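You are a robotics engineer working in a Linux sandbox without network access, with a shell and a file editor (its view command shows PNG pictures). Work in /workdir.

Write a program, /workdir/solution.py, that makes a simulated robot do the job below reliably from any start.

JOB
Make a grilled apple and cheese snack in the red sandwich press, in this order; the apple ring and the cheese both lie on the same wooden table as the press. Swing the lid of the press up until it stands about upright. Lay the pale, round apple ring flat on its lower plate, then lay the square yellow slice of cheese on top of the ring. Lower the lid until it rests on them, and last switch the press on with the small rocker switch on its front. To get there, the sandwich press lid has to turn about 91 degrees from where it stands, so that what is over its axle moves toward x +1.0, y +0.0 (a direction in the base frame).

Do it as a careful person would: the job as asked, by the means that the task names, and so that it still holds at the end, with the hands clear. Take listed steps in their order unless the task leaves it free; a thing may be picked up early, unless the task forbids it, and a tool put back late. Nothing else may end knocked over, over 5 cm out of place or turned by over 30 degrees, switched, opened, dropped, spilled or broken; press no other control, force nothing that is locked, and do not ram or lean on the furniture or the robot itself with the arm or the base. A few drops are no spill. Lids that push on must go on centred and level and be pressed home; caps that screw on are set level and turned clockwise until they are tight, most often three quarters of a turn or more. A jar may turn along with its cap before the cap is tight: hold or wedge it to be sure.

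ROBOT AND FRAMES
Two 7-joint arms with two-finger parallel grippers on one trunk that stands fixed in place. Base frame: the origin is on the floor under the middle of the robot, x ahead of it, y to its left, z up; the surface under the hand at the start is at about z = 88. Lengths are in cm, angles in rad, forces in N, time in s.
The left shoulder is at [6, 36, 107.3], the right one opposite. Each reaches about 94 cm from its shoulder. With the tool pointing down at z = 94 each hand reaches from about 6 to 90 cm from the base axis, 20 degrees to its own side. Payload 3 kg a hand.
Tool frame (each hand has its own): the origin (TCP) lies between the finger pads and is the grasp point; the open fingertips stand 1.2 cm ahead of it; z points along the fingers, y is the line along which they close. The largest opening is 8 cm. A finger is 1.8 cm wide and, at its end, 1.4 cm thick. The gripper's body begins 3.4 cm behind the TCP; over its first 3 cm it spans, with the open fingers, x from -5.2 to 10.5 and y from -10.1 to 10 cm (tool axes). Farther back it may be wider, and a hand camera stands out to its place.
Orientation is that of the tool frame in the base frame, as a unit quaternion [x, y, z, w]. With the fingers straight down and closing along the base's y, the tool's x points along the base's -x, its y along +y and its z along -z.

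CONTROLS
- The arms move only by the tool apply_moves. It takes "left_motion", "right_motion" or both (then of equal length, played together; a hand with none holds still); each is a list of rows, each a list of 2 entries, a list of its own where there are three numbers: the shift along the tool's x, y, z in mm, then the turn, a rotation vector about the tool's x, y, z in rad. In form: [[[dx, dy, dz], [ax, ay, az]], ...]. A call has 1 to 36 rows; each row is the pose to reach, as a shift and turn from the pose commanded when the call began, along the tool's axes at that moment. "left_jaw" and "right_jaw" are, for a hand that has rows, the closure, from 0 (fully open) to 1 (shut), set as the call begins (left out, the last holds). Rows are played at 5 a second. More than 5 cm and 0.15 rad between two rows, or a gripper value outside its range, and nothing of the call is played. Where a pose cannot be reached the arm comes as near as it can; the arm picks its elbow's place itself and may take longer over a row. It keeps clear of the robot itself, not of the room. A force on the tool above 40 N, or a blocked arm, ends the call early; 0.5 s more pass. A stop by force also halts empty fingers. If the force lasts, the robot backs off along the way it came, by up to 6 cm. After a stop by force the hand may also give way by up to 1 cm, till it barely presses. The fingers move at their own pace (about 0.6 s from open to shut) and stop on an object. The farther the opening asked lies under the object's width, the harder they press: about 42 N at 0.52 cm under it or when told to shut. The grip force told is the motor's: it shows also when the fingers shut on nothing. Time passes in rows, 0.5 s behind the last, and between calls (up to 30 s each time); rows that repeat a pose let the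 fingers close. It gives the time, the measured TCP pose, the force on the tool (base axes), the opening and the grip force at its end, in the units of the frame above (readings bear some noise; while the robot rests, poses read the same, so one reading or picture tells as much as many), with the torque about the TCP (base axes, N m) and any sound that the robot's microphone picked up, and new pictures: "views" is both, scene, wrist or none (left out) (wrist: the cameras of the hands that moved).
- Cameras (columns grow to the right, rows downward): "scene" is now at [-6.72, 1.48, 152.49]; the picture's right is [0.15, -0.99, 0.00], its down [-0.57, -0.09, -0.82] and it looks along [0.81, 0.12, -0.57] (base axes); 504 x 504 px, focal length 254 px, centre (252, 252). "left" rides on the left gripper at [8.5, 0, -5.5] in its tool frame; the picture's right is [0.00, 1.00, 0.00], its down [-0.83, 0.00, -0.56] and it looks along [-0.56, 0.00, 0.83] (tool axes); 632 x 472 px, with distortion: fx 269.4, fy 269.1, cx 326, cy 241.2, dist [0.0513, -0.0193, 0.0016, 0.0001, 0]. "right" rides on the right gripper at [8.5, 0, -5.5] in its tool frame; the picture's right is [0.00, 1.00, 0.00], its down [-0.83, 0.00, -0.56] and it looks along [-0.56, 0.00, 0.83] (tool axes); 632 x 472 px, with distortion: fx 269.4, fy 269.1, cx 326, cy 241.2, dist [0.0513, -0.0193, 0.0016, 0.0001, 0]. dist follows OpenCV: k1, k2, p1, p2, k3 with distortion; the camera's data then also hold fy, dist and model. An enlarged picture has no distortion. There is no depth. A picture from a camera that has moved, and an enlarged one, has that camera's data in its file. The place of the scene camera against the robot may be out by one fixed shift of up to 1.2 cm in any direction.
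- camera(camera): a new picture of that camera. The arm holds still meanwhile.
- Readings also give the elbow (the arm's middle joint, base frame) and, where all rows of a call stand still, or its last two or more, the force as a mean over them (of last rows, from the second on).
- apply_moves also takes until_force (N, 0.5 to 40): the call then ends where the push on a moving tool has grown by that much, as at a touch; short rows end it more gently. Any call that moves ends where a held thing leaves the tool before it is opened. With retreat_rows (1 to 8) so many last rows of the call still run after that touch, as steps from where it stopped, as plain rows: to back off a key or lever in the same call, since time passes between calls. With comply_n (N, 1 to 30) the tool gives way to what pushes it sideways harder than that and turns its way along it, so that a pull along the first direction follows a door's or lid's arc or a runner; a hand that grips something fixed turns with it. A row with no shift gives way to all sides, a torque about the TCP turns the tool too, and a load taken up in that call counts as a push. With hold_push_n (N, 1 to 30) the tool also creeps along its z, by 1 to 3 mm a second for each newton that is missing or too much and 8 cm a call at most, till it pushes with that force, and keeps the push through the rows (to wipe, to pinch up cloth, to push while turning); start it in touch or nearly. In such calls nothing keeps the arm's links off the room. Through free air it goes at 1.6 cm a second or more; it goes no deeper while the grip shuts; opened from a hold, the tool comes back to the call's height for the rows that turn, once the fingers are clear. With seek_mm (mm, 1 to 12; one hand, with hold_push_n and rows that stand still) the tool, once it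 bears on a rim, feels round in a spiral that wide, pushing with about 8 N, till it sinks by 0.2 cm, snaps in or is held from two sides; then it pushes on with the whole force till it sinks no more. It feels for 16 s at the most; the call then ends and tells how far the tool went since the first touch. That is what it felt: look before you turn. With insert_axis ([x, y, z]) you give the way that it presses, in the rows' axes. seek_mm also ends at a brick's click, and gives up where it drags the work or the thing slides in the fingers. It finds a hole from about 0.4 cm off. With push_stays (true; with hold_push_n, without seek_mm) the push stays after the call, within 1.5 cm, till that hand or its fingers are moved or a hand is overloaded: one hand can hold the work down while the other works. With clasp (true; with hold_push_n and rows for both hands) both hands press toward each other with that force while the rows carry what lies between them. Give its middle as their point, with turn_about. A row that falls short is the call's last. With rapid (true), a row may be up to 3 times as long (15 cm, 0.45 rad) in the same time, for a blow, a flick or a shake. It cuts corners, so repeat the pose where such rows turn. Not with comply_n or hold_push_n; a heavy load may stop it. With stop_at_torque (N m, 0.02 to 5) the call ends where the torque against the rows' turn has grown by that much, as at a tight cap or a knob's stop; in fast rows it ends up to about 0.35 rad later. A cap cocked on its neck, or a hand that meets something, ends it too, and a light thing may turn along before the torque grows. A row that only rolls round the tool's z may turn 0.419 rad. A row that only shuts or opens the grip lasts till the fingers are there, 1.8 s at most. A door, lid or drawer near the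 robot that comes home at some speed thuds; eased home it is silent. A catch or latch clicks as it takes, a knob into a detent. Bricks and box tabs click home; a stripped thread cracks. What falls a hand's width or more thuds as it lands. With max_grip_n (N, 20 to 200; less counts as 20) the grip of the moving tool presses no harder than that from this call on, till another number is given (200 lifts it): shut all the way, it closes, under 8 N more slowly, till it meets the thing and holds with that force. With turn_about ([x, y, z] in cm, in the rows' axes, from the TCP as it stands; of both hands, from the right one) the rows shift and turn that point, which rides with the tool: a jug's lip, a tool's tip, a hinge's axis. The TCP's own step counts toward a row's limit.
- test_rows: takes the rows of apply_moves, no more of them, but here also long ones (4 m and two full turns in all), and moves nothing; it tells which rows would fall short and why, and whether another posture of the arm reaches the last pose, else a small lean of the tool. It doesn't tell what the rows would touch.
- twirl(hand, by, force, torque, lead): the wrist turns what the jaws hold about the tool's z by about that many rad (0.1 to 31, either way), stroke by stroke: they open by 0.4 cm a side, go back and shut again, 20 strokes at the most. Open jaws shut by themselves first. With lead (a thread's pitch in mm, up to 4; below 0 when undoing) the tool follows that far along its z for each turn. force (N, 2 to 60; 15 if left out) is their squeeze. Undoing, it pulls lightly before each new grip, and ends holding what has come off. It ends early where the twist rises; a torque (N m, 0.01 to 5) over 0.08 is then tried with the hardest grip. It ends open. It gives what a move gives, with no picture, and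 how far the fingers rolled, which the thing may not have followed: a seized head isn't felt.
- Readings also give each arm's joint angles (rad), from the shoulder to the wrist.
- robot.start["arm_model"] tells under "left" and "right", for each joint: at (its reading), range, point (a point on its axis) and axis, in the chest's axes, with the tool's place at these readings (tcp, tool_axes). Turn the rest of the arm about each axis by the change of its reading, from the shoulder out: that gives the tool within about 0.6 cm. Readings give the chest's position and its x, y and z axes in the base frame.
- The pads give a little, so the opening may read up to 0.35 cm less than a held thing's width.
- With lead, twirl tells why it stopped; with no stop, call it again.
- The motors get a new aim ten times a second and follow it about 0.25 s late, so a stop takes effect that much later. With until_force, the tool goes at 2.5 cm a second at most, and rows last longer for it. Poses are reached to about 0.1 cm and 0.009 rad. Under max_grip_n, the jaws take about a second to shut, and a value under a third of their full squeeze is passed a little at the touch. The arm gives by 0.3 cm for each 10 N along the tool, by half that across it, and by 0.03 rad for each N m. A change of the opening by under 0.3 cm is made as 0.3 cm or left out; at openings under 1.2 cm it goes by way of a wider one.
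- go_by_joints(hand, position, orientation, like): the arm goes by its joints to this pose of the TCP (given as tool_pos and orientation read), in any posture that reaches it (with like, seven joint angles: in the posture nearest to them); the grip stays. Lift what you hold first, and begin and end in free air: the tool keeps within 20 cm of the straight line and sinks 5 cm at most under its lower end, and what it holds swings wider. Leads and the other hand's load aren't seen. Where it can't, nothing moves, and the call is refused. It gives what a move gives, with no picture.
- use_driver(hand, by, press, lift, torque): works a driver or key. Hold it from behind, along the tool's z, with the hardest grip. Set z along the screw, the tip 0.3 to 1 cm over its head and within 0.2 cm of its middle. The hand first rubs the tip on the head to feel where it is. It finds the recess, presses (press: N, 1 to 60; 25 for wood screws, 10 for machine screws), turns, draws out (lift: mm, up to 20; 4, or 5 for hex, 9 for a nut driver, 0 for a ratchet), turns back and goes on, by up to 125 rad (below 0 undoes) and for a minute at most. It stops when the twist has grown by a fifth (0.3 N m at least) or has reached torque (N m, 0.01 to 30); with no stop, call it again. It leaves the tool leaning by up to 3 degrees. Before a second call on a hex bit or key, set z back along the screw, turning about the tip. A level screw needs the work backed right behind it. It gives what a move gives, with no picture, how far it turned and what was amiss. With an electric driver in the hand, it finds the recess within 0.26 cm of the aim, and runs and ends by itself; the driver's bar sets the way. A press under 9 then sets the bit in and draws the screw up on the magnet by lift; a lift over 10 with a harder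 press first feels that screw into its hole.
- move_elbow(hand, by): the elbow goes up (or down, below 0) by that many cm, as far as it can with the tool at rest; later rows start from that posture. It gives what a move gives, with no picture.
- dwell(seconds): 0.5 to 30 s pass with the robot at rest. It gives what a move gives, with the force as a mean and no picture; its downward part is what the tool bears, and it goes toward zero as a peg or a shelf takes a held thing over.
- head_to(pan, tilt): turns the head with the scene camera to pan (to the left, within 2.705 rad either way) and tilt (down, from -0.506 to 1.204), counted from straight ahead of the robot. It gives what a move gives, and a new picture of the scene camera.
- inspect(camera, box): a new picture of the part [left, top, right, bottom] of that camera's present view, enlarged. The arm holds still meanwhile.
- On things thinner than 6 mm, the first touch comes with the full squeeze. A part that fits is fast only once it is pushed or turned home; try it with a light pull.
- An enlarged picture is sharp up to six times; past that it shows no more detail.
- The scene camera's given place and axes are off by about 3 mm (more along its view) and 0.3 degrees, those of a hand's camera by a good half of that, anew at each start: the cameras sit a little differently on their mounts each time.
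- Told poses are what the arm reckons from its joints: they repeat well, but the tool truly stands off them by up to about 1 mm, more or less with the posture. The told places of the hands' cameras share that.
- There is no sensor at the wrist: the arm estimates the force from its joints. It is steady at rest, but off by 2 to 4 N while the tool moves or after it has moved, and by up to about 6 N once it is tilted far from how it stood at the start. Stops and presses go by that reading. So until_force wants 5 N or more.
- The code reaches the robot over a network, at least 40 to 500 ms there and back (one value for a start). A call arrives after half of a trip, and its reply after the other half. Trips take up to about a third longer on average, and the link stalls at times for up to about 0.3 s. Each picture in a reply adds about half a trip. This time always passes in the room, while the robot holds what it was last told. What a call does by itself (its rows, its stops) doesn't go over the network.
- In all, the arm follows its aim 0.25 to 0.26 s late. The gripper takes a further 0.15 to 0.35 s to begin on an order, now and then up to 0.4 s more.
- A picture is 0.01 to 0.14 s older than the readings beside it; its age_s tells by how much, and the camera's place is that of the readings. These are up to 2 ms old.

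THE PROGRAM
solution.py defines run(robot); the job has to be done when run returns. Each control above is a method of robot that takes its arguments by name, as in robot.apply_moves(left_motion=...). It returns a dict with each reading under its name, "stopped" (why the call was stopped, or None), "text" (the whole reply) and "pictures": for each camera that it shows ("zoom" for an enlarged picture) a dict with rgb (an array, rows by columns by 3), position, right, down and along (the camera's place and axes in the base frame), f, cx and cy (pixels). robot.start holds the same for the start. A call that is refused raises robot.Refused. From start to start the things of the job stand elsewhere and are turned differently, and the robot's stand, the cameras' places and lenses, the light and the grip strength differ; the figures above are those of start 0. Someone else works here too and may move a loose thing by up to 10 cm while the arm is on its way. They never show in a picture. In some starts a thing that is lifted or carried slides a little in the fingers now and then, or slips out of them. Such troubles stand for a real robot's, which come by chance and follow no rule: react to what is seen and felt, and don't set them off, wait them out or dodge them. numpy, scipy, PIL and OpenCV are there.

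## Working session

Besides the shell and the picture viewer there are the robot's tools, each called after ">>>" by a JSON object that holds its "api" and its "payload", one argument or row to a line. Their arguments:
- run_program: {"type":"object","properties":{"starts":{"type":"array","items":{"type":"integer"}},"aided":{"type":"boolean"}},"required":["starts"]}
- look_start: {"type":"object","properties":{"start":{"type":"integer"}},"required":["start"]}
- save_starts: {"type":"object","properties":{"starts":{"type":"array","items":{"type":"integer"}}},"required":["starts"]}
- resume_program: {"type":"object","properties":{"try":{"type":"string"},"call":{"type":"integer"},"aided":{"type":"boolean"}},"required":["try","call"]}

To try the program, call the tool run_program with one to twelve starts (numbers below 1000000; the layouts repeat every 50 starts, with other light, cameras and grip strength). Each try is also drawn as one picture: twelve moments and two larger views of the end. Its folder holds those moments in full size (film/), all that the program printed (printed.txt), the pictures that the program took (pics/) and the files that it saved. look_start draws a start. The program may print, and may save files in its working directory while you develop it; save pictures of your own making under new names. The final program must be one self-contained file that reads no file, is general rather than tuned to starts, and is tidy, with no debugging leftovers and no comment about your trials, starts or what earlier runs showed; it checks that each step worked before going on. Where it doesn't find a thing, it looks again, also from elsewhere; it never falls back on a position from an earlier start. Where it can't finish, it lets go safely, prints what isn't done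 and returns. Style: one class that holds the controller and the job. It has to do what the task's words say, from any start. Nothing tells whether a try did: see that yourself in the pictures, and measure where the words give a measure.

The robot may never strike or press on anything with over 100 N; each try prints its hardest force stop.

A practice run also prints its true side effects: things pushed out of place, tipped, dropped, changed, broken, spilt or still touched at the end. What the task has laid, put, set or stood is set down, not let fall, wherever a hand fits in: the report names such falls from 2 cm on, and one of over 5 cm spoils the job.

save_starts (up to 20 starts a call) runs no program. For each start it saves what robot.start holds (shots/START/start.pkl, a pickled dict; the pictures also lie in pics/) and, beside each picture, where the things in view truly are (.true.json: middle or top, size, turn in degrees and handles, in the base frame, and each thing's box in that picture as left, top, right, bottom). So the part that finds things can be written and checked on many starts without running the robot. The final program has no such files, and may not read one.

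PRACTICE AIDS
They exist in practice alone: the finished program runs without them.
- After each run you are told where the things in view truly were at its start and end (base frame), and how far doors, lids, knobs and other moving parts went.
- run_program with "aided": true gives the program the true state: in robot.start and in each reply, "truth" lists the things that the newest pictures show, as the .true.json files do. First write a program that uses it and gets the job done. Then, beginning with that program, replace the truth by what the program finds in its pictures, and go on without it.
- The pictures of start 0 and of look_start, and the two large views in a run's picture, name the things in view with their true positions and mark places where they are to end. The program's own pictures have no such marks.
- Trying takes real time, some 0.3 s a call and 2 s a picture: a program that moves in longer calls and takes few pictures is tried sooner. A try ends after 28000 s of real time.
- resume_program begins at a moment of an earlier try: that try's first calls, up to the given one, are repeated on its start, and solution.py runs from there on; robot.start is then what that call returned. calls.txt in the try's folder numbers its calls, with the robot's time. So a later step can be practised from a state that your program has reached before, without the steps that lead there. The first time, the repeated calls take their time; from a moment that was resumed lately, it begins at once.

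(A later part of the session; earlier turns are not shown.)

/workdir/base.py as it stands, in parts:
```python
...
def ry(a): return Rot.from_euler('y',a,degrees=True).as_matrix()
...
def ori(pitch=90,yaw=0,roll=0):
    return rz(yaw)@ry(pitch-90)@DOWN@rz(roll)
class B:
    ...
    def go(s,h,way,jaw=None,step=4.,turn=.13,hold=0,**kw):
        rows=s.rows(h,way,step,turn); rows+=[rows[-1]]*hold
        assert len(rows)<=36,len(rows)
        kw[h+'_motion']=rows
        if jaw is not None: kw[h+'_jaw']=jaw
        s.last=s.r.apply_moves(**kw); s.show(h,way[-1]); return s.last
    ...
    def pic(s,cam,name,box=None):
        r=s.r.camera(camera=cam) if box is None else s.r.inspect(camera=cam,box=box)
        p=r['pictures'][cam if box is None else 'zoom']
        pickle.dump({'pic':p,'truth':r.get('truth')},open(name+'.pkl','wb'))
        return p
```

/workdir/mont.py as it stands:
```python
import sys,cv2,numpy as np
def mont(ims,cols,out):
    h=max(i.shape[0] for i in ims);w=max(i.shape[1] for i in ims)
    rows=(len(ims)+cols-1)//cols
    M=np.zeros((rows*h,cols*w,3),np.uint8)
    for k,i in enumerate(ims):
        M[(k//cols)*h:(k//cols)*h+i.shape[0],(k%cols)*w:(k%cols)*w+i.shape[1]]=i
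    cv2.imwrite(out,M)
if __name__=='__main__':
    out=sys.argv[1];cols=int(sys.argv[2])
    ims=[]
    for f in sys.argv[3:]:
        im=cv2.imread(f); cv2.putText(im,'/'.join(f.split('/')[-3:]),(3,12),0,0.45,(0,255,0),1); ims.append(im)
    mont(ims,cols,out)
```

View /workdir/v/a.png

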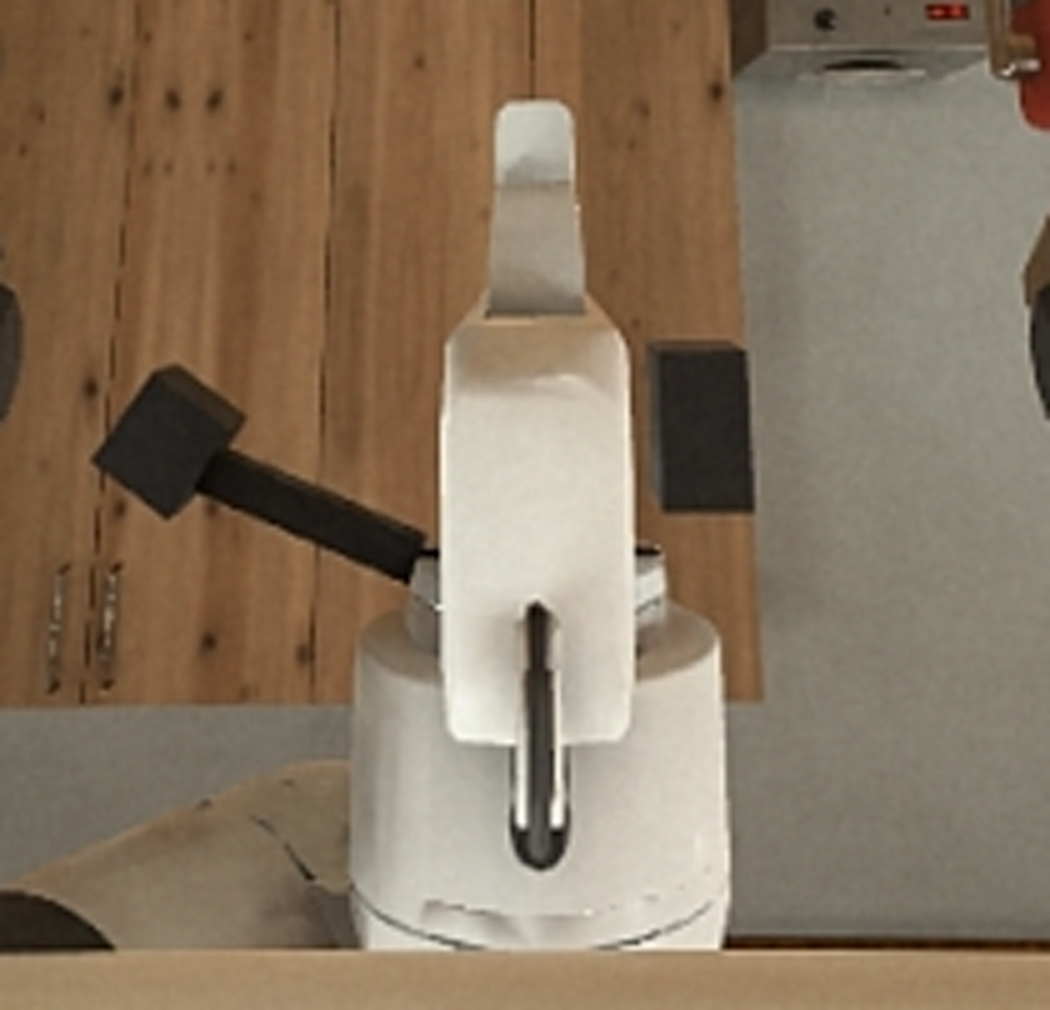

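```bash
cd /workdir; cat > kin.py <<'E'
import numpy as np,pickle
from scipy.spatial.transform import Rotation as Rot
from base import ori,rx,ry,rz
S0=pickle.load(open('/workdir/shots/0/start.pkl','rb'))
class Arm:
    def __init__(s,h,st=S0):
        m=st['arm_model'][h]; s.h=h
        s.at=np.array(m['at']); s.rng=np.array(m['range']); c=np.array(st['chest position'])
        s.pt=np.array(m['point'])+c; s.ax=np.array(m['axis']); s.ax/=np.linalg.norm(s.ax,axis=1)[:,None]
        s.tcp=np.array(m['tcp'])+c; s.R=Rot.from_matrix(np.array(m['tool_axes']).T).as_matrix()
    def fk(s,q):
        R=np.eye(3);t=np.zeros(3);P=[];A=[]
        for i in range(7):
            P.append(R@s.pt[i]+t);A.append(R@s.ax[i])
            Q=Rot.from_rotvec(s.ax[i]*(q[i]-s.at[i])).as_matrix()
            t=t+R@(s.pt[i]-Q@s.pt[i]); R=R@Q
        return R@s.tcp+t,R@s.R,np.array(P),np.array(A)
    def ik(s,p,R,q,it=30):
        q=np.array(q,float)
        for _ in range(it):
            pp,RR,P,A=s.fk(q)
            e=np.r_[(p-pp)/100,Rot.from_matrix(R@RR.T).as_rotvec()*.3]
            if np.linalg.norm(e)<1e-4: break
            J=np.r_[np.cross(A,pp-P).T/100,A.T*.3]
            dq=J.T@np.linalg.solve(J@J.T+1e-5*np.eye(6),e)
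            dq*=min(1,.3/np.abs(dq).max())
            q=np.clip(q+dq,s.rng[:,0],s.rng[:,1])
        return q,np.linalg.norm(e)*100
    def path(s,q,way):
        p,R,_,_=s.fk(q); out=[]
        for p1,R1 in way:
            p1=np.array(p1,float); rv=Rot.from_matrix(R.T@R1).as_rotvec()
            n=int(max(1,np.linalg.norm(p1-p)/2,np.linalg.norm(rv)/.07))
            for k in range(1,n+1):
                q,e=s.ik(p+(p1-p)*k/n,R@Rot.from_rotvec(rv*k/n).as_matrix(),q)
            p,R=p1,R1; out.append((q,e))
        return out
if __name__=='__main__':
    a=Arm('right'); px,py=84.4,5
    for q,e in a.path(a.at,[((px-40,py-5,110),ori(80)),((px-36,py-9,98),ori(70)),((px-38,py-9,93.5),ori(60)),((px-38,py-9,110),ori(60)),((45,-5,115),ori(90)),((px-20,py-28,112),ori(70,60))]): print(q.round(3),round(e,3))
    print()
    for h,roll,dy in [('right',90,-3),('right',-90,-3),('left',90,3),('left',-90,3)]:
      for px,py in [(74.4,-5),(84.4,5),(79.4,10)]:
        a=Arm(h); print(h,roll,px,py)
        way=[((px-35,py+dy,115),ori(70,0,roll))]
        for f in [0,30,60,92]:
            v=ry(f)@np.array([-30.1,0,1.4]); way.append((np.array([px,py+dy,95.1])+v,ori(65,0,roll)))
        for q,e in a.path(a.at,way): print('  ',q.round(2),round(e,2),a.fk(q)[2][4].round(1))
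E
python3 kin.py
```

```text
[ 0.423 -0.159  0.35   2.2   -0.082  0.968  0.815] 0.0
[ 0.331 -0.015  0.333  2.425 -0.449  0.495  1.037] 0.001
[ 0.327  0.047  0.326  2.488 -1.086  0.366  1.635] 0.0
[ 0.437 -0.292  0.283  2.433 -0.444  0.634  1.038] 0.0
[ 0.533 -0.196  0.128  2.084  0.026  1.253  0.651] 0.0
[ 0.418  0.008 -0.263  2.001  0.34   0.936 -1.067] 0.0

right 90 74.4 -5
   [ 0.03 -0.68  0.65  2.47  0.23  0.96  2.08] 0.01 [ 25.1 -12.3 131.8]
   [-0.53 -0.42  1.3   2.67  0.34  0.29  2.08] 0.01 [ 28.6 -12.3 112. ]
   [-0.41 -0.54  0.97  2.4   0.32  0.71  1.95] 0.0 [ 32.9 -11.2 126.7]
   [-0.77 -0.2   1.21  1.89 -0.    0.93  2.04] 0.01 [ 44.7 -12.  137.3]
   [-2.13 -0.65  2.15  1.07  0.46  1.23  1.76] 0.0 [ 60.3  -9.6 140.2]
right 90 84.4 5
   [-0.69 -0.48  1.3   2.05  0.31  0.95  2.08] 0.01 [ 35.1  -2.3 131.8]
   [-1.28 -0.56  1.97  2.18  0.46  0.44  2.02] 0.0 [ 38.4  -1.8 111.9]
   [-1.23 -0.48  1.75  1.91  0.31  0.78  2.02] 0.0 [ 43.1  -1.8 126.8]
   [-1.83 -0.66  2.03  1.23  0.44  1.16  1.9 ] 0.0 [ 54.3  -0.8 137.1]
   [-2.56 -0.83  2.85  0.61  0.08  1.33  1.97] 9.05 [ 64.2  -5.9 136.6]
right 90 79.4 10
   [-0.68 -0.66  1.34  2.01  0.49  1.05  2.08] 0.01 [ 30.1   2.7 131.8]
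   [-1.06 -0.73  1.85  2.15  0.67  0.56  2.01] 0.0 [ 33.3   3.3 111.9]
   [-1.06 -0.66  1.63  1.9   0.5   0.87  2.01] 0.0 [ 38.1   3.3 126.8]
   [-1.63 -0.71  1.87  1.29  0.52  1.19  1.94] 0.0 [ 49.4   3.8 137.2]
   [-2.52 -0.98  2.83  0.3   0.1   1.49  2.05] 7.4 [ 61.1  -1.3 137.2]
right -90 74.4 -5
   [ 0.68 -0.53  0.08  2.47 -0.24  0.96 -0.7 ] 0.0 [ 27.  -14.8 132.5]
   [ 0.46 -0.14  0.17  2.64 -0.69  0.36 -0.33] 0.0 [ 33.  -16.3 114.1]
   [ 0.55 -0.29  0.07  2.39 -0.35  0.71 -0.71] 0.0 [ 35.1 -14.6 127.7]
   [ 0.52 -0.06 -0.    1.89 -0.26  0.95 -0.93] 0.0 [ 45.4 -13.2 137.6]
   [ 0.44  0.47 -0.04  1.08 -0.16  1.19 -1.13] 0.0 [ 60.9 -11.7 140.5]
right -90 84.4 5
   [ 0.57 -0.09  0.21  2.05 -0.28  0.95 -0.66] 0.0 [ 37.2  -4.9 132.6]
   [ 0.55  0.22  0.14  2.16 -0.66  0.5  -0.35] 0.0 [ 42.9  -6.3 114. ]
   [ 0.5   0.13  0.18  1.91 -0.41  0.8  -0.66] 0.0 [ 45.4  -5.  127.9]
   [ 0.47  0.42  0.16  1.24 -0.34  1.14 -0.88] 0.0 [ 55.7  -3.6 137.8]
   [ 0.57  0.82 -0.25  0.62  0.04  1.32 -1.16] 8.95 [ 64.   -5.8 136.6]
right -90 79.4 10
   [ 0.61 -0.08  0.29  2.02 -0.3   0.99 -0.53] 0.0 [ 33.2  -0.6 132.9]
   [ 0.6   0.23  0.22  2.15 -0.71  0.57 -0.2 ] 0.0 [ 39.   -1.6 114.5]
   [ 0.54  0.12  0.26  1.91 -0.45  0.85 -0.52] 0.0 [ 41.3  -0.6 128.3]
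   [ 0.51  0.38  0.23  1.29 -0.4   1.16 -0.76] 0.0 [ 51.3   0.6 138.1]
   [ 0.64  0.93 -0.28  0.41  0.05  1.44 -1.09] 7.74 [ 61.   -0.7 137.2]
left 90 74.4 -5
   [ 0.58 -0.3   0.32  2.25 -0.21  0.97 -0.57] 0.0 [ 27.8   5.4 132.8]
   [ 0.46  0.04  0.35  2.39 -0.72  0.5  -0.16] 0.0 [ 34.3   6.7 114.7]
   [ 0.45 -0.1   0.33  2.17 -0.39  0.79 -0.55] 0.0 [ 36.1   5.5 128.2]
   [ 0.41  0.12  0.28  1.65 -0.35  1.05 -0.76] 0.0 [ 46.3   4.4 138.1]
   [ 0.65  0.79 -0.29  0.58  0.01  1.4  -1.09] 1.14 [ 60.4   2.6 140.2]
left 90 84.4 5
   [ 0.48 -0.29  0.13  2.27 -0.21  0.88 -0.85] 0.0 [ 36.1  13.8 132.2]
   [ 0.39  0.08  0.13  2.39 -0.65  0.36 -0.48] 0.0 [ 41.9  15.8 113.5]
   [ 0.38 -0.04  0.14  2.13 -0.32  0.69 -0.84] 0.0 [ 44.4  13.9 127.4]
   [ 0.35  0.23  0.12  1.53 -0.25  1.01 -1.02] 0.0 [ 55.   12.6 137.5]
   [ 0.45  0.72 -0.18  0.76 -0.01  1.24 -1.25] 4.68 [ 66.   12.7 137.7]
left 90 79.4 10
   [ 0.53 -0.51  0.06  2.47 -0.21  0.9  -0.88] 0.0 [ 31.   18.6 132.1]
   [ 0.32 -0.1   0.15  2.61 -0.65  0.29 -0.52] 0.0 [ 36.6  20.7 113.4]
   [ 0.41 -0.25  0.07  2.36 -0.3   0.66 -0.89] 0.0 [ 39.1  18.5 127.2]
   [ 0.39  0.01  0.01  1.81 -0.21  0.93 -1.07] 0.0 [ 49.8  17.2 137.4]
   [ 0.33  0.66 -0.01  0.78 -0.13  1.29 -1.24] 0.0 [ 65.6  15.9 140.4]
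left -90 74.4 -5
   [-0.34 -0.71  1.07  2.24  0.45  1.03  2.08] 0.01 [ 25.1   2.3 131.8]
   [-0.79 -0.59  1.67  2.41  0.56  0.45  2.07] 0.0 [ 28.6   2.2 112. ]
   [-0.7  -0.59  1.35  2.17  0.42  0.8   2.03] 0.0 [ 33.1   1.9 126.8]
   [-1.27 -0.5   1.67  1.65  0.33  1.04  1.97] 0.0 [ 44.5   1.4 137.2]
   [-2.43 -0.78  2.71  0.62  0.12  1.39  2.02] 1.06 [ 60.3   2.4 140. ]
left -90 84.4 5
   [-0.14 -0.39  0.7   2.27  0.08  0.87  2.08] 0.21 [ 35.1  12.3 131.8]
   [-1.24 -0.31  1.82  2.42  0.16  0.28  2.08] 0.0 [ 38.6  12.3 112. ]
   [-0.91 -0.27  1.37  2.14  0.09  0.67  2.02] 0.0 [ 43.1  11.8 126.8]
   [-1.77 -0.43  2.01  1.53  0.28  1.01  1.82] 0.0 [ 54.1  10.2 137. ]
   [-2.66 -0.74  2.86  0.74  0.05  1.26  1.87] 5.01 [ 66.2  13.1 137.7]
left -90 79.4 10
   [-0.01 -0.6   0.54  2.47  0.17  0.9   1.98] 0.0 [ 29.7  16.5 131.7]
   [-0.66 -0.28  1.23  2.65  0.11  0.22  2.08] 0.01 [ 33.6  17.3 112. ]
   [-0.46 -0.4   0.9   2.36  0.21  0.65  1.89] 0.0 [ 37.7  15.8 126.6]
   [-0.69  0.01  1.1   1.81 -0.23  0.93  2.08] 0.04 [ 49.8  17.3 137.4]
   [ 0.09  0.7   0.49  0.76 -0.49  1.33  2.01] 0.0 [ 65.9  16.7 140.5]
```

```bash
cd /workdir; cat > ex2.py <<'E'
def run(robot):
    b=B(robot)
    px,py,pz=b.truth['sandwich press lid']['pivot']
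    def bar(f,dy=5): return np.array([px,py+dy,pz])+ry(f)@np.array([-30.1,0,1.4])
    def lid(r): print([ (t['name'],t.get('now'),t['centre']) for t in r['truth'] if t['name'] in('sandwich press lid','sandwich press')])
    b.go('right',[((px-28,py-30,125),ori(90,0)),((px-26,py-18,112),ori(62,90))])
    b.pic('right','side0',[150,130,500,400])
    R=ori(55,0,90); z=R[:,2]
    b.go('left',[(bar(0)-12*z,R)],jaw=0.5)
    b.go('left',[(bar(0)-4*z,R)])
    b.pic('left','l0'); b.pic('right','side1',[150,130,500,400])
    b.go('left',[(bar(0)+.2*z,R)],until_force=8,step=1)
    b.pic('left','l1');b.pic('right','side2',[150,130,500,400])
    b.go('left',[(bar(0)+.2*z,R)],jaw=1,max_grip_n=20,hold=5)
    w=b.last['left_grip_width']
    b.go('left',[(bar(0)+.2*z,R)],jaw=1-(w+.5)/8,hold=3)
    for f0,f1 in [(0,5),(5,15),(15,30),(30,45),(45,60),(60,75),(75,85),(85,91)]:
        way=[]
        for f in np.linspace(f0,f1,6)[1:]:
            R=ori(55-max(0,f-45)/46*12,0,90); way.append((bar(f)+.2*R[:,2],R))
        r=b.go('left',way,hold=3,views='scene'); lid(r)
    r=b.go('left',[way[-1]],jaw=.4,hold=8,views='scene'); lid(r)
    r=b.go('left',[(bar(91)-8*R[:,2],R)],hold=3,views='scene'); lid(r)
    b.pic('right','side3')
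    b.go('left',[((45,30,135),ori())])
    b.go('right',[((px-30,py-18,125),ori(80,30)),((px-22,py,112),ori(90))])
    b.pic('right','top')
    b.pic('scene','s1',[210,160,350,320])
    b.go('right',[((px-40,py,105),ori(65))])
    b.pic('right','front')
    lid(robot.camera(camera='scene'))
E
cat base.py ex2.py > solution.py
```

```text
(no output)
```

>>> {"api": "run_program", "payload": {
  "starts": [0],
  "aided": true
}}

```text
start 0: the program ran to its end; ended at 48 s after 29 calls; force stops 0; side effects: none; picture: runs/004_start0/film.png
truly, at the start (base frame, cm): sandwich press lid middle [70.3, 5.0, 97.3], turned to -0.0 degrees (shut 0.0, open 100.0); apple ring middle [52.8, 7.5, 88.3], turned 161.0 degrees; raclette cheese middle [43.3, -3.6, 88.4], turned 12.0 degrees; sandwich press switch middle [58.9, -6.0, 90.8], turned to -7.0 degrees (shut -7.0, open 7.0)
truly, at the end (base frame, cm): sandwich press lid middle [88.9, 5.0, 108.6], turned to 100.0 degrees (shut 0.0, open 100.0); apple ring middle [52.8, 7.5, 88.3], turned 161.0 degrees; second sandwich press plate top [70.9, 5.0, 93.8], turned -90.0 degrees; raclette cheese middle [43.3, -3.6, 88.4], turned 12.0 degrees; sandwich press switch middle [58.9, -6.0, 90.8], turned to -7.0 degrees (shut -7.0, open 7.0); wafer plate middle [42.0, 23.0, 89.2], turned -90.0 degrees; white egg middle [44.0, -18.0, 94.2], turned -91.0 degrees; white egg middle [37.0, -18.0, 94.2], turned -91.0 degrees; egg cup middle [44.0, -18.0, 90.2], turned -90.0 degrees; egg cup middle [37.0, -18.0, 90.2], turned -90.0 degrees; sandwich press middle [72.6, 5.0, 91.4], turned -90.0 degrees; top tin drawer middle [53.7, -20.0, 73.1], slid to 0.0 (shut 0.0, open 41.0); wafer iron dial middle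 [59.8, 44.5, 92.2], turned to 0.0 degrees (shut 0.0, open 60.0); baking bowl middle [45.0, -37.0, 91.0], turned 144.0 degrees; chilled dough ball middle [45.6, 46.9, 89.6], turned -91.0 degrees; chilled dough ball middle [40.1, 46.9, 89.6], turned -91.0 degrees
truly, parts that move: sandwich press lid turns from 0 (shut) to 100 (open) degrees: -0 at the start, -0 to 100 on the way, 100 at the end; sandwich press switch turns from -7 (shut) to 7 (open) degrees: -7 at the start, -7 to -7 on the way, -7 at the end; nut mill crank turns from 0 (shut) to 360 (open) degrees: 0 at the start, 0 to 0 on the way, 0 at the end; top tin drawer slides from 0 (shut) to 410 (open) mm: 0 at the start, 0 to 0 on the way, 0 at the end; wafer iron dial turns from 0 (shut) to 60 (open) degrees: 0 at the start, 0 to 0 on the way, 0 at the end
.04 117.22] err [0.13 0.04 0.01] 0.008 F [-2.3, -2.5, -0.2] T [0.08, -0.22, 0.09] w 2.71 1.2 q [0.234, -0.026, 0.215, 2.033, -0.429, 0.613, -0.84] None 
[('sandwich press lid', 44.7, [75.9, 5.0, 106.6]), ('sandwich press', None, [72.6, 5.0, 91.4])]
t=27.7 left [ 70.7  10.1 121.7] err [ 0.01  0.1  -0.01] 0.004 F [-2.0, -0.4, -0.5] T [-0.06, -0.19, 0.16] w 2.7 1.1 q [0.223, 0.112, 0.202, 1.78, -0.468, 0.67, -0.867] None 
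[('sandwich press lid', 59.6, [79.1, 5.0, 108.3]), ('sandwich press', None, [72.6, 5.0, 91.4])]
t=30.0 left [ 78.15   9.89 124.43] err [ 0.05 -0.11  0.04] 0.005 F [-2.4, 0.5, 0.8] T [-0.07, -0.19, -0.14] w 2.7 0.5 q [0.225, 0.318, 0.185, 1.468, -0.49, 0.703, -0.925] None 
[('sandwich press lid', 74.7, [82.7, 5.0, 109.3]), ('sandwich press', None, [72.6, 5.0, 91.4])]
t=32.2 left [ 83.33  10.1  125.09] err [0.02 0.1  0.02] 0.001 F [-0.4, 1.1, 2.2] T [0.1, -0.04, -0.08] w 2.68 0.4 q [0.234, 0.49, 0.171, 1.218, -0.503, 0.735, -0.962] None 
[('sandwich press lid', 85.8, [85.5, 5.0, 109.3]), ('sandwich press', None, [72.6, 5.0, 91.4])]
t=34.5 left [ 86.47   9.93 125.06] err [-0.   -0.07  0.03] 0.004 F [0.6, -0.5, 2.8] T [-0.02, -0.28, 0.0] w 2.71 0.5 q [0.248, 0.627, 0.162, 1.016, -0.504, 0.771, -1.0] None 
[('sandwich press lid', 91.9, [87.0, 5.0, 109.1]), ('sandwich press', None, [72.6, 5.0, 91.4])]
t=37.0 left [ 86.44  10.03 125.  ] err [-0.03  0.03 -0.03] 0.008 F [-1.5, -0.2, 1.1] T [0.12, -0.27, 0.05] w 4.81 0.1 q [0.244, 0.616, 0.161, 1.04, -0.508, 0.747, -0.99] None 
[('sandwich press lid', 100.0, [88.9, 5.0, 108.6]), ('sandwich press', None, [72.6, 5.0, 91.4])]
t=38.9 left [ 80.5    9.98 130.64] err [ 0.03 -0.02  0.01] 0.005 F [1.2, 0.3, 2.1] T [0.09, 0.08, 0.16] w 4.81 0.1 q [0.241, 0.393, 0.18, 1.239, -0.494, 0.791, -0.974] None 
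[('sandwich press lid', 100.0, [88.9, 5.0, 108.6]), ('sandwich press', None, [72.6, 5.0, 91.4])]
t=42.5 left [ 45.01  30.05 134.91] err [ 0.01  0.05 -0.09] 0.004 F [0.9, -0.2, 0.8] T [0.22, -0.03, 0.0] w 4.81 0.1 q [0.12, -0.417, 0.021, 1.778, 0.01, 1.777, 0.141] None 
t=46.2 right [ 62.3    4.97 112.05] err [-0.1  -0.03  0.05] 0.005 F [-0.3, -1.5, -0.7] T [-0.01, -0.07, -0.02] w 8.0 0.1 q [0.503, 0.475, 0.173, 1.288, -0.08, 1.389, 0.674] None 
t=48.1 right [ 44.35   4.95 104.94] err [-0.05 -0.05 -0.06] 0.009 F [1.2, 1.8, 0.1] T [-0.44, 0.09, 0.03] w 8.0 0.1 q [0.639, -0.049, 0.236, 2.274, -0.52, 0.684, 1.239] None 
[('sandwich press lid', 100.0, [88.9, 5.0, 108.6]), ('sandwich press', None, [72.6, 5.0, 91.4])]
```

```bash
cd /workdir; head -24 runs/004_start0/printed.txt; ls runs/004_start0/pics/*.png; python3 mont.py v/a.png 3 $(ls runs/004_start0/pics/*.png | grep -v scene| tail -n +3)
```

```text
t=4.6 right [ 58.43 -13.03 111.96] err [ 0.03 -0.03 -0.04] 0.004 F [-0.8, 1.0, -1.0] T [-0.29, -0.19, -0.21] w 8.0 0.1 q [0.412, -0.031, -0.12, 2.046, 0.541, 1.044, -1.536] None 
t=8.1 left [ 47.4   10.03 106.33] err [-0.02  0.03  0.  ] 0.004 F [-0.6, 1.4, 1.6] T [-0.09, -0.15, -0.11] w 4.0 0.0 q [0.36, -0.342, 0.218, 2.613, -0.654, 0.415, -0.443] None 
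t=9.5 left [51.99  9.98 99.74] err [-0.02 -0.02 -0.04] 0.002 F [-0.9, -0.4, 1.6] T [0.06, -0.2, 0.13] w 4.0 0.0 q [0.199, -0.08, 0.283, 2.505, -1.002, 0.297, -0.173] None 
t=12.1 left [54.44 10.01 96.3 ] err [ 0.03  0.01 -0.04] 0.002 F [-0.5, 0.0, 2.7] T [0.06, -0.01, 0.16] w 4.0 0.0 q [0.175, 0.063, 0.267, 2.416, -1.215, 0.281, -0.009] None 
t=14.9 left [54.4  10.   96.37] err [-0.01  0.    0.03] 0.005 F [0.0, 0.0, 1.9] T [0.05, 0.07, 0.14] w 2.19 16.9 q [0.175, 0.061, 0.269, 2.416, -1.21, 0.281, -0.007] None 
t=16.3 left [54.4  10.01 96.36] err [-0.01  0.01  0.02] 0.005 F [-0.1, 0.0, 1.8] T [0.06, -0.01, 0.12] w 2.68 0.1 q [0.175, 0.061, 0.267, 2.417, -1.213, 0.274, -0.014] None 
t=18.6 left [54.48 10.02 98.73] err [-0.17  0.02 -0.22] 0.006 F [-5.7, 1.7, -3.7] T [0.01, -0.12, 0.16] w 2.77 3.5 q [0.176, 0.003, 0.279, 2.431, -1.061, 0.3, -0.148] None 
[('sandwich press lid', 3.4, [70.4, 5.0, 98.1]), ('sandwich press', None, [72.6, 5.0, 91.4])]
t=20.9 left [ 55.62   9.88 104.2 ] err [-0.18 -0.12  0.12] 0.002 F [-8.8, -0.7, -0.5] T [-0.03, -0.02, 0.18] w 2.79 4.4 q [0.201, -0.084, 0.272, 2.409, -0.777, 0.356, -0.417] None 
[('sandwich press lid', 14.1, [71.2, 5.0, 100.6]), ('sandwich press', None, [72.6, 5.0, 91.4])]
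t=23.1 left [ 59.27   9.98 111.26] err [ 0.12 -0.02  0.06] 0.004 F [-5.0, -1.9, -1.0] T [-0.01, -0.17, -0.05] w 2.75 1.7 q [0.23, -0.103, 0.239, 2.264, -0.545, 0.482, -0.67] None 
[('sandwich press lid', 29.7, [73.2, 5.0, 104.0]), ('sandwich press', None, [72.6, 5.0, 91.4])]
t=25.4 left [ 64.35  10.04 117.22] err [0.13 0.04 0.01] 0.008 F [-2.3, -2.5, -0.2] T [0.08, -0.22, 0.09] w 2.71 1.2 q [0.234, -0.026, 0.215, 2.033, -0.429, 0.613, -0.84] None 
[('sandwich press lid', 44.7, [75.9, 5.0, 106.6]), ('sandwich press', None, [72.6, 5.0, 91.4])]
t=27.7 left [ 70.7  10.1 121.7] err [ 0.01  0.1  -0.01] 0.004 F [-2.0, -0.4, -0.5] T [-0.06, -0.19, 0.16] w 2.7 1.1 q [0.223, 0.112, 0.202, 1.78, -0.468, 0.67, -0.867] None 
[('sandwich press lid', 59.6, [79.1, 5.0, 108.3]), ('sandwich press', None, [72.6, 5.0, 91.4])]
t=30.0 left [ 78.15   9.89 124.43] err [ 0.05 -0.11  0.04] 0.005 F [-2.4, 0.5, 0.8] T [-0.07, -0.19, -0.14] w 2.7 0.5 q [0.225, 0.318, 0.185, 1.468, -0.49, 0.703, -0.925] None 
[('sandwich press lid', 74.7, [82.7, 5.0, 109.3]), ('sandwich press', None, [72.6, 5.0, 91.4])]
t=32.2 left [ 83.33  10.1  125.09] err [0.02 0.1  0.02] 0.001 F [-0.4, 1.1, 2.2] T [0.1, -0.04, -0.08] w 2.68 0.4 q [0.234, 0.49, 0.171, 1.218, -0.503, 0.735, -0.962] None 
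[('sandwich press lid', 85.8, [85.5, 5.0, 109.3]), ('sandwich press', None, [72.6, 5.0, 91.4])]
t=34.5 left [ 86.47   9.93 125.06] err [-0.   -0.07  0.03] 0.004 F [0.6, -0.5, 2.8] T [-0.02, -0.28, 0.0] w 2.71 0.5 q [0.248, 0.627, 0.162, 1.016, -0.504, 0.771, -1.0] None 
[('sandwich press lid', 91.9, [87.0, 5.0, 109.1]), ('sandwich press', None, [72.6, 5.0, 91.4])]
t=37.0 left [ 86.44  10.03 125.  ] err [-0.03  0.03 -0.03] 0.008 F [-1.5, -0.2, 1.1] T [0.12, -0.27, 0.05] w 4.81 0.1 q [0.244, 0.616, 0.161, 1.04, -0.508, 0.747, -0.99] None 
[('sandwich press lid', 100.0, [88.9, 5.0, 108.6]), ('sandwich press', None, [72.6, 5.0, 91.4])]
runs/004_start0/pics/000_left.png
runs/004_start0/pics/000_right.png
runs/004_start0/pics/000_scene.png
runs/004_start0/pics/002_zoom.png
runs/004_start0/pics/006_left.png
runs/004_start0/pics/007_zoom.png
runs/004_start0/pics/009_left.png
runs/004_start0/pics/010_zoom.png
runs/004_start0/pics/014_scene.png
runs/004_start0/pics/015_scene.png
runs/004_start0/pics/016_scene.png
runs/004_start0/pics/017_scene.png
runs/004_start0/pics/018_scene.png
runs/004_start0/pics/019_scene.png
runs/004_start0/pics/020_scene.png
runs/004_start0/pics/021_scene.png
runs/004_start0/pics/022_scene.png
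runs/004_start0/pics/023_scene.png
runs/004_start0/pics/024_right.png
runs/004_start0/pics/028_right.png
runs/004_start0/pics/029_zoom.png
runs/004_start0/pics/031_right.png
runs/004_start0/pics/032_scene.png
```

View /workdir/v/a.png

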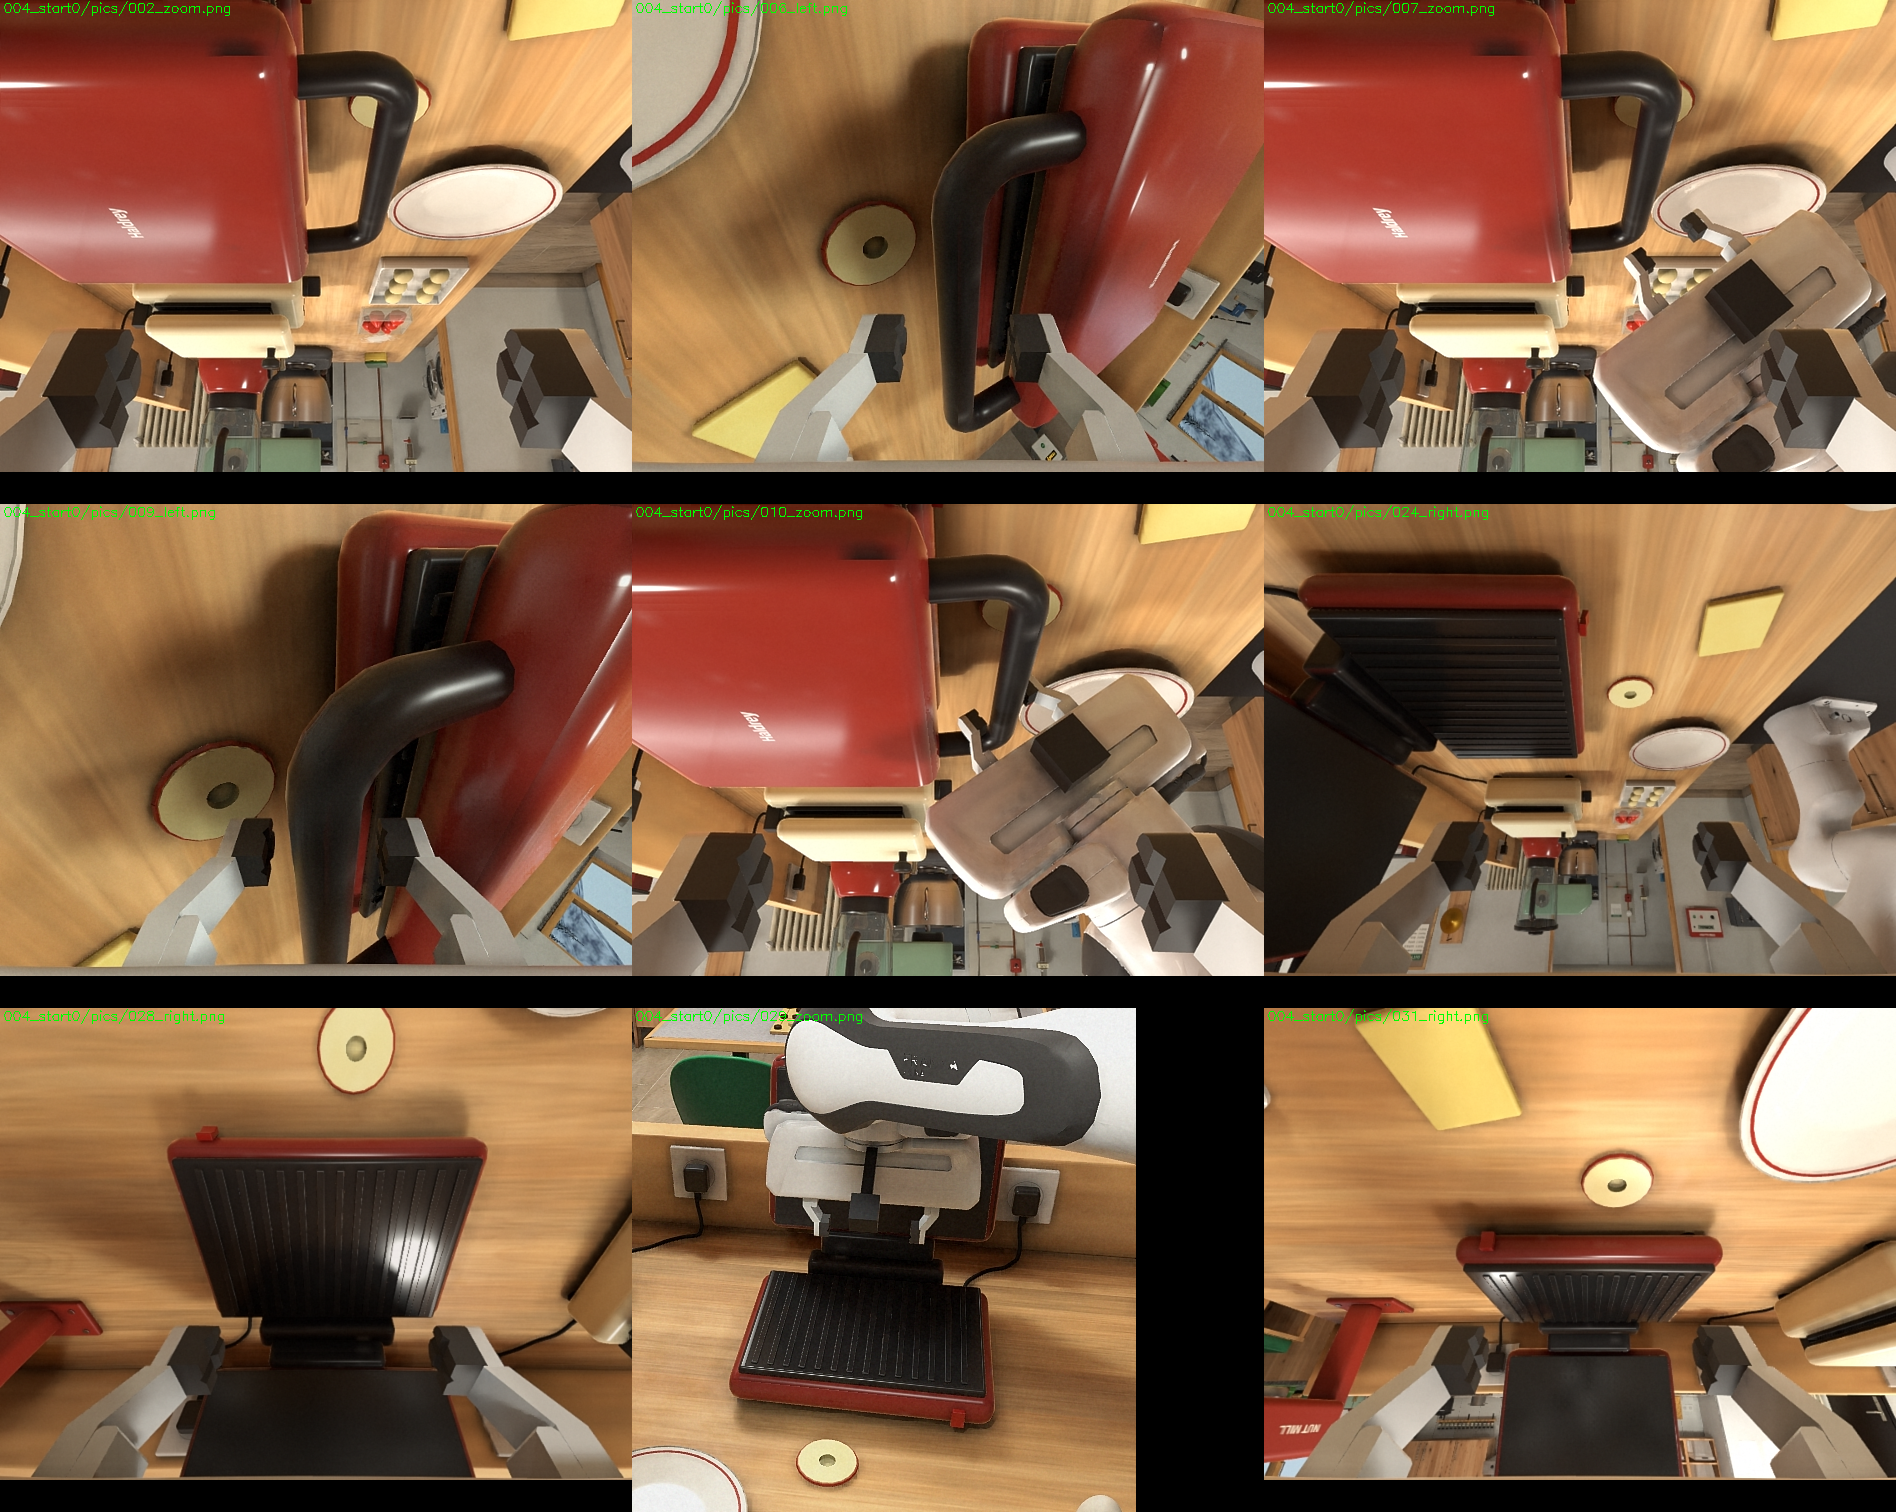

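```bash
cd /workdir; cat > viz.py <<'E'
import numpy as np,cv2,json,pickle
from base import ori,rx,ry,rz
def load(f):
    p={k:(np.array(v) if isinstance(v,list) else v) for k,v in json.load(open(f[:-4]+'.json')).items()}
    p['rgb']=cv2.imread(f)[:,:,::-1].copy(); return p
def proj(p,X):
    X=np.asarray(X,float); d=X-p['position']; z=d@p['along']
    z=np.where(z>.1,z,np.nan)
    x=d@p['right']/z; y=d@p['down']/z
    if 'dist' in p:
        k1,k2,p1,p2,k3=p['dist']; r=x*x+y*y; g=1+k1*r+k2*r*r+k3*r**3
        x,y=x*g+2*p1*x*y+p2*(r+2*x*x),y*g+p1*(r+2*y*y)+2*p2*x*y
        x=np.where(r<3,x,np.nan)
    return np.stack([p['f']*x+p['cx']-.5,p.get('fy',p['f'])*y+p['cy']-.5],-1)
def ray(p,u,v):
    K=np.array([[p['f'],0,p['cx']-.5],[0,p.get('fy',p['f']),p['cy']-.5],[0,0,1]])
    x,y=cv2.undistortPoints(np.array([[[u,v]]],float),K,np.array(p.get('dist',np.zeros(5)),float))[0,0]
    return p['along']+x*p['right']+y*p['down']
def hit(p,u,v,ax,val):
    d=ray(p,u,v); return p['position']+d*(val-p['position'][ax])/d[ax]
def draw(p,lines,s=2):
    im=cv2.resize(p['rgb'][:,:,::-1],None,fx=s,fy=s,interpolation=cv2.INTER_CUBIC)
    im=(255*(im/255.)**.7).astype(np.uint8)
    for L,c in lines:
        L=np.asarray(L,float)
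        P=np.concatenate([np.linspace(a,b,12) for a,b in zip(L[:-1],L[1:])])
        uv=(proj(p,P)+.5)*s-.5
        for a,b in zip(uv[:-1],uv[1:]):
            if np.isfinite(a).all() and np.isfinite(b).all() and abs(a).max()<9000 and abs(b).max()<9000: cv2.line(im,tuple((a*8).astype(int)),tuple((b*8).astype(int)),c,1,cv2.LINE_AA,3)
    return im
def box(lo,hi,c,T=lambda X:X):
    x0,y0,z0=lo;x1,y1,z1=hi;L=[]
    for z in(z0,z1): L.append([(x0,y0,z),(x1,y0,z),(x1,y1,z),(x0,y1,z),(x0,y0,z)])
    for x in(x0,x1):
        for y in(y0,y1): L.append([(x,y,z0),(x,y,z1)])
    return [(T(np.array(l,float)),c) for l in L]
E
cat > t1.py <<'E'
from viz import *
from mont import mont
o=np.array([84.4,5,0])
T=lambda X:X+o
def press(phi):
    L=box((-24.95,-15,88.8),(-2,15,92.8),(0,255,0),T)+box((-23.9,-14,92.8),(-3.1,14,93.8),(255,255,0),T)+box((-25.9,-11.8,89.7),(-25,-10.2,91.9),(255,255,255),T)
    TL=lambda X:(X-[0,0,95.1])@ry(phi).T+[0,0,95.1]+o
    L+=box((-24.95,-15,95.6),(-2,15,99.6),(0,255,255),TL)
    L+=[(TL(np.array([(-25,-10.3,96.9),(-30.1,-10.3,96.5),(-30.1,10.3,96.5),(-25,10.3,96.9)])),(255,0,255))]
    return L
ims=[draw(load('runs/004_start0/pics/'+f+'.png'),press(a),1.5) for f,a in [('028_right',100),('031_right',100),('024_right',100),('002_zoom',0)]]
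ims+=[draw(load('runs/003_start0/pics/'+f+'.png'),press(a),1.5) for f,a in [('008_zoom',0),('011_zoom',0)]]
mont(ims,2,'v/a.png')
E
python3 t1.py
```

```text
(no output)
```

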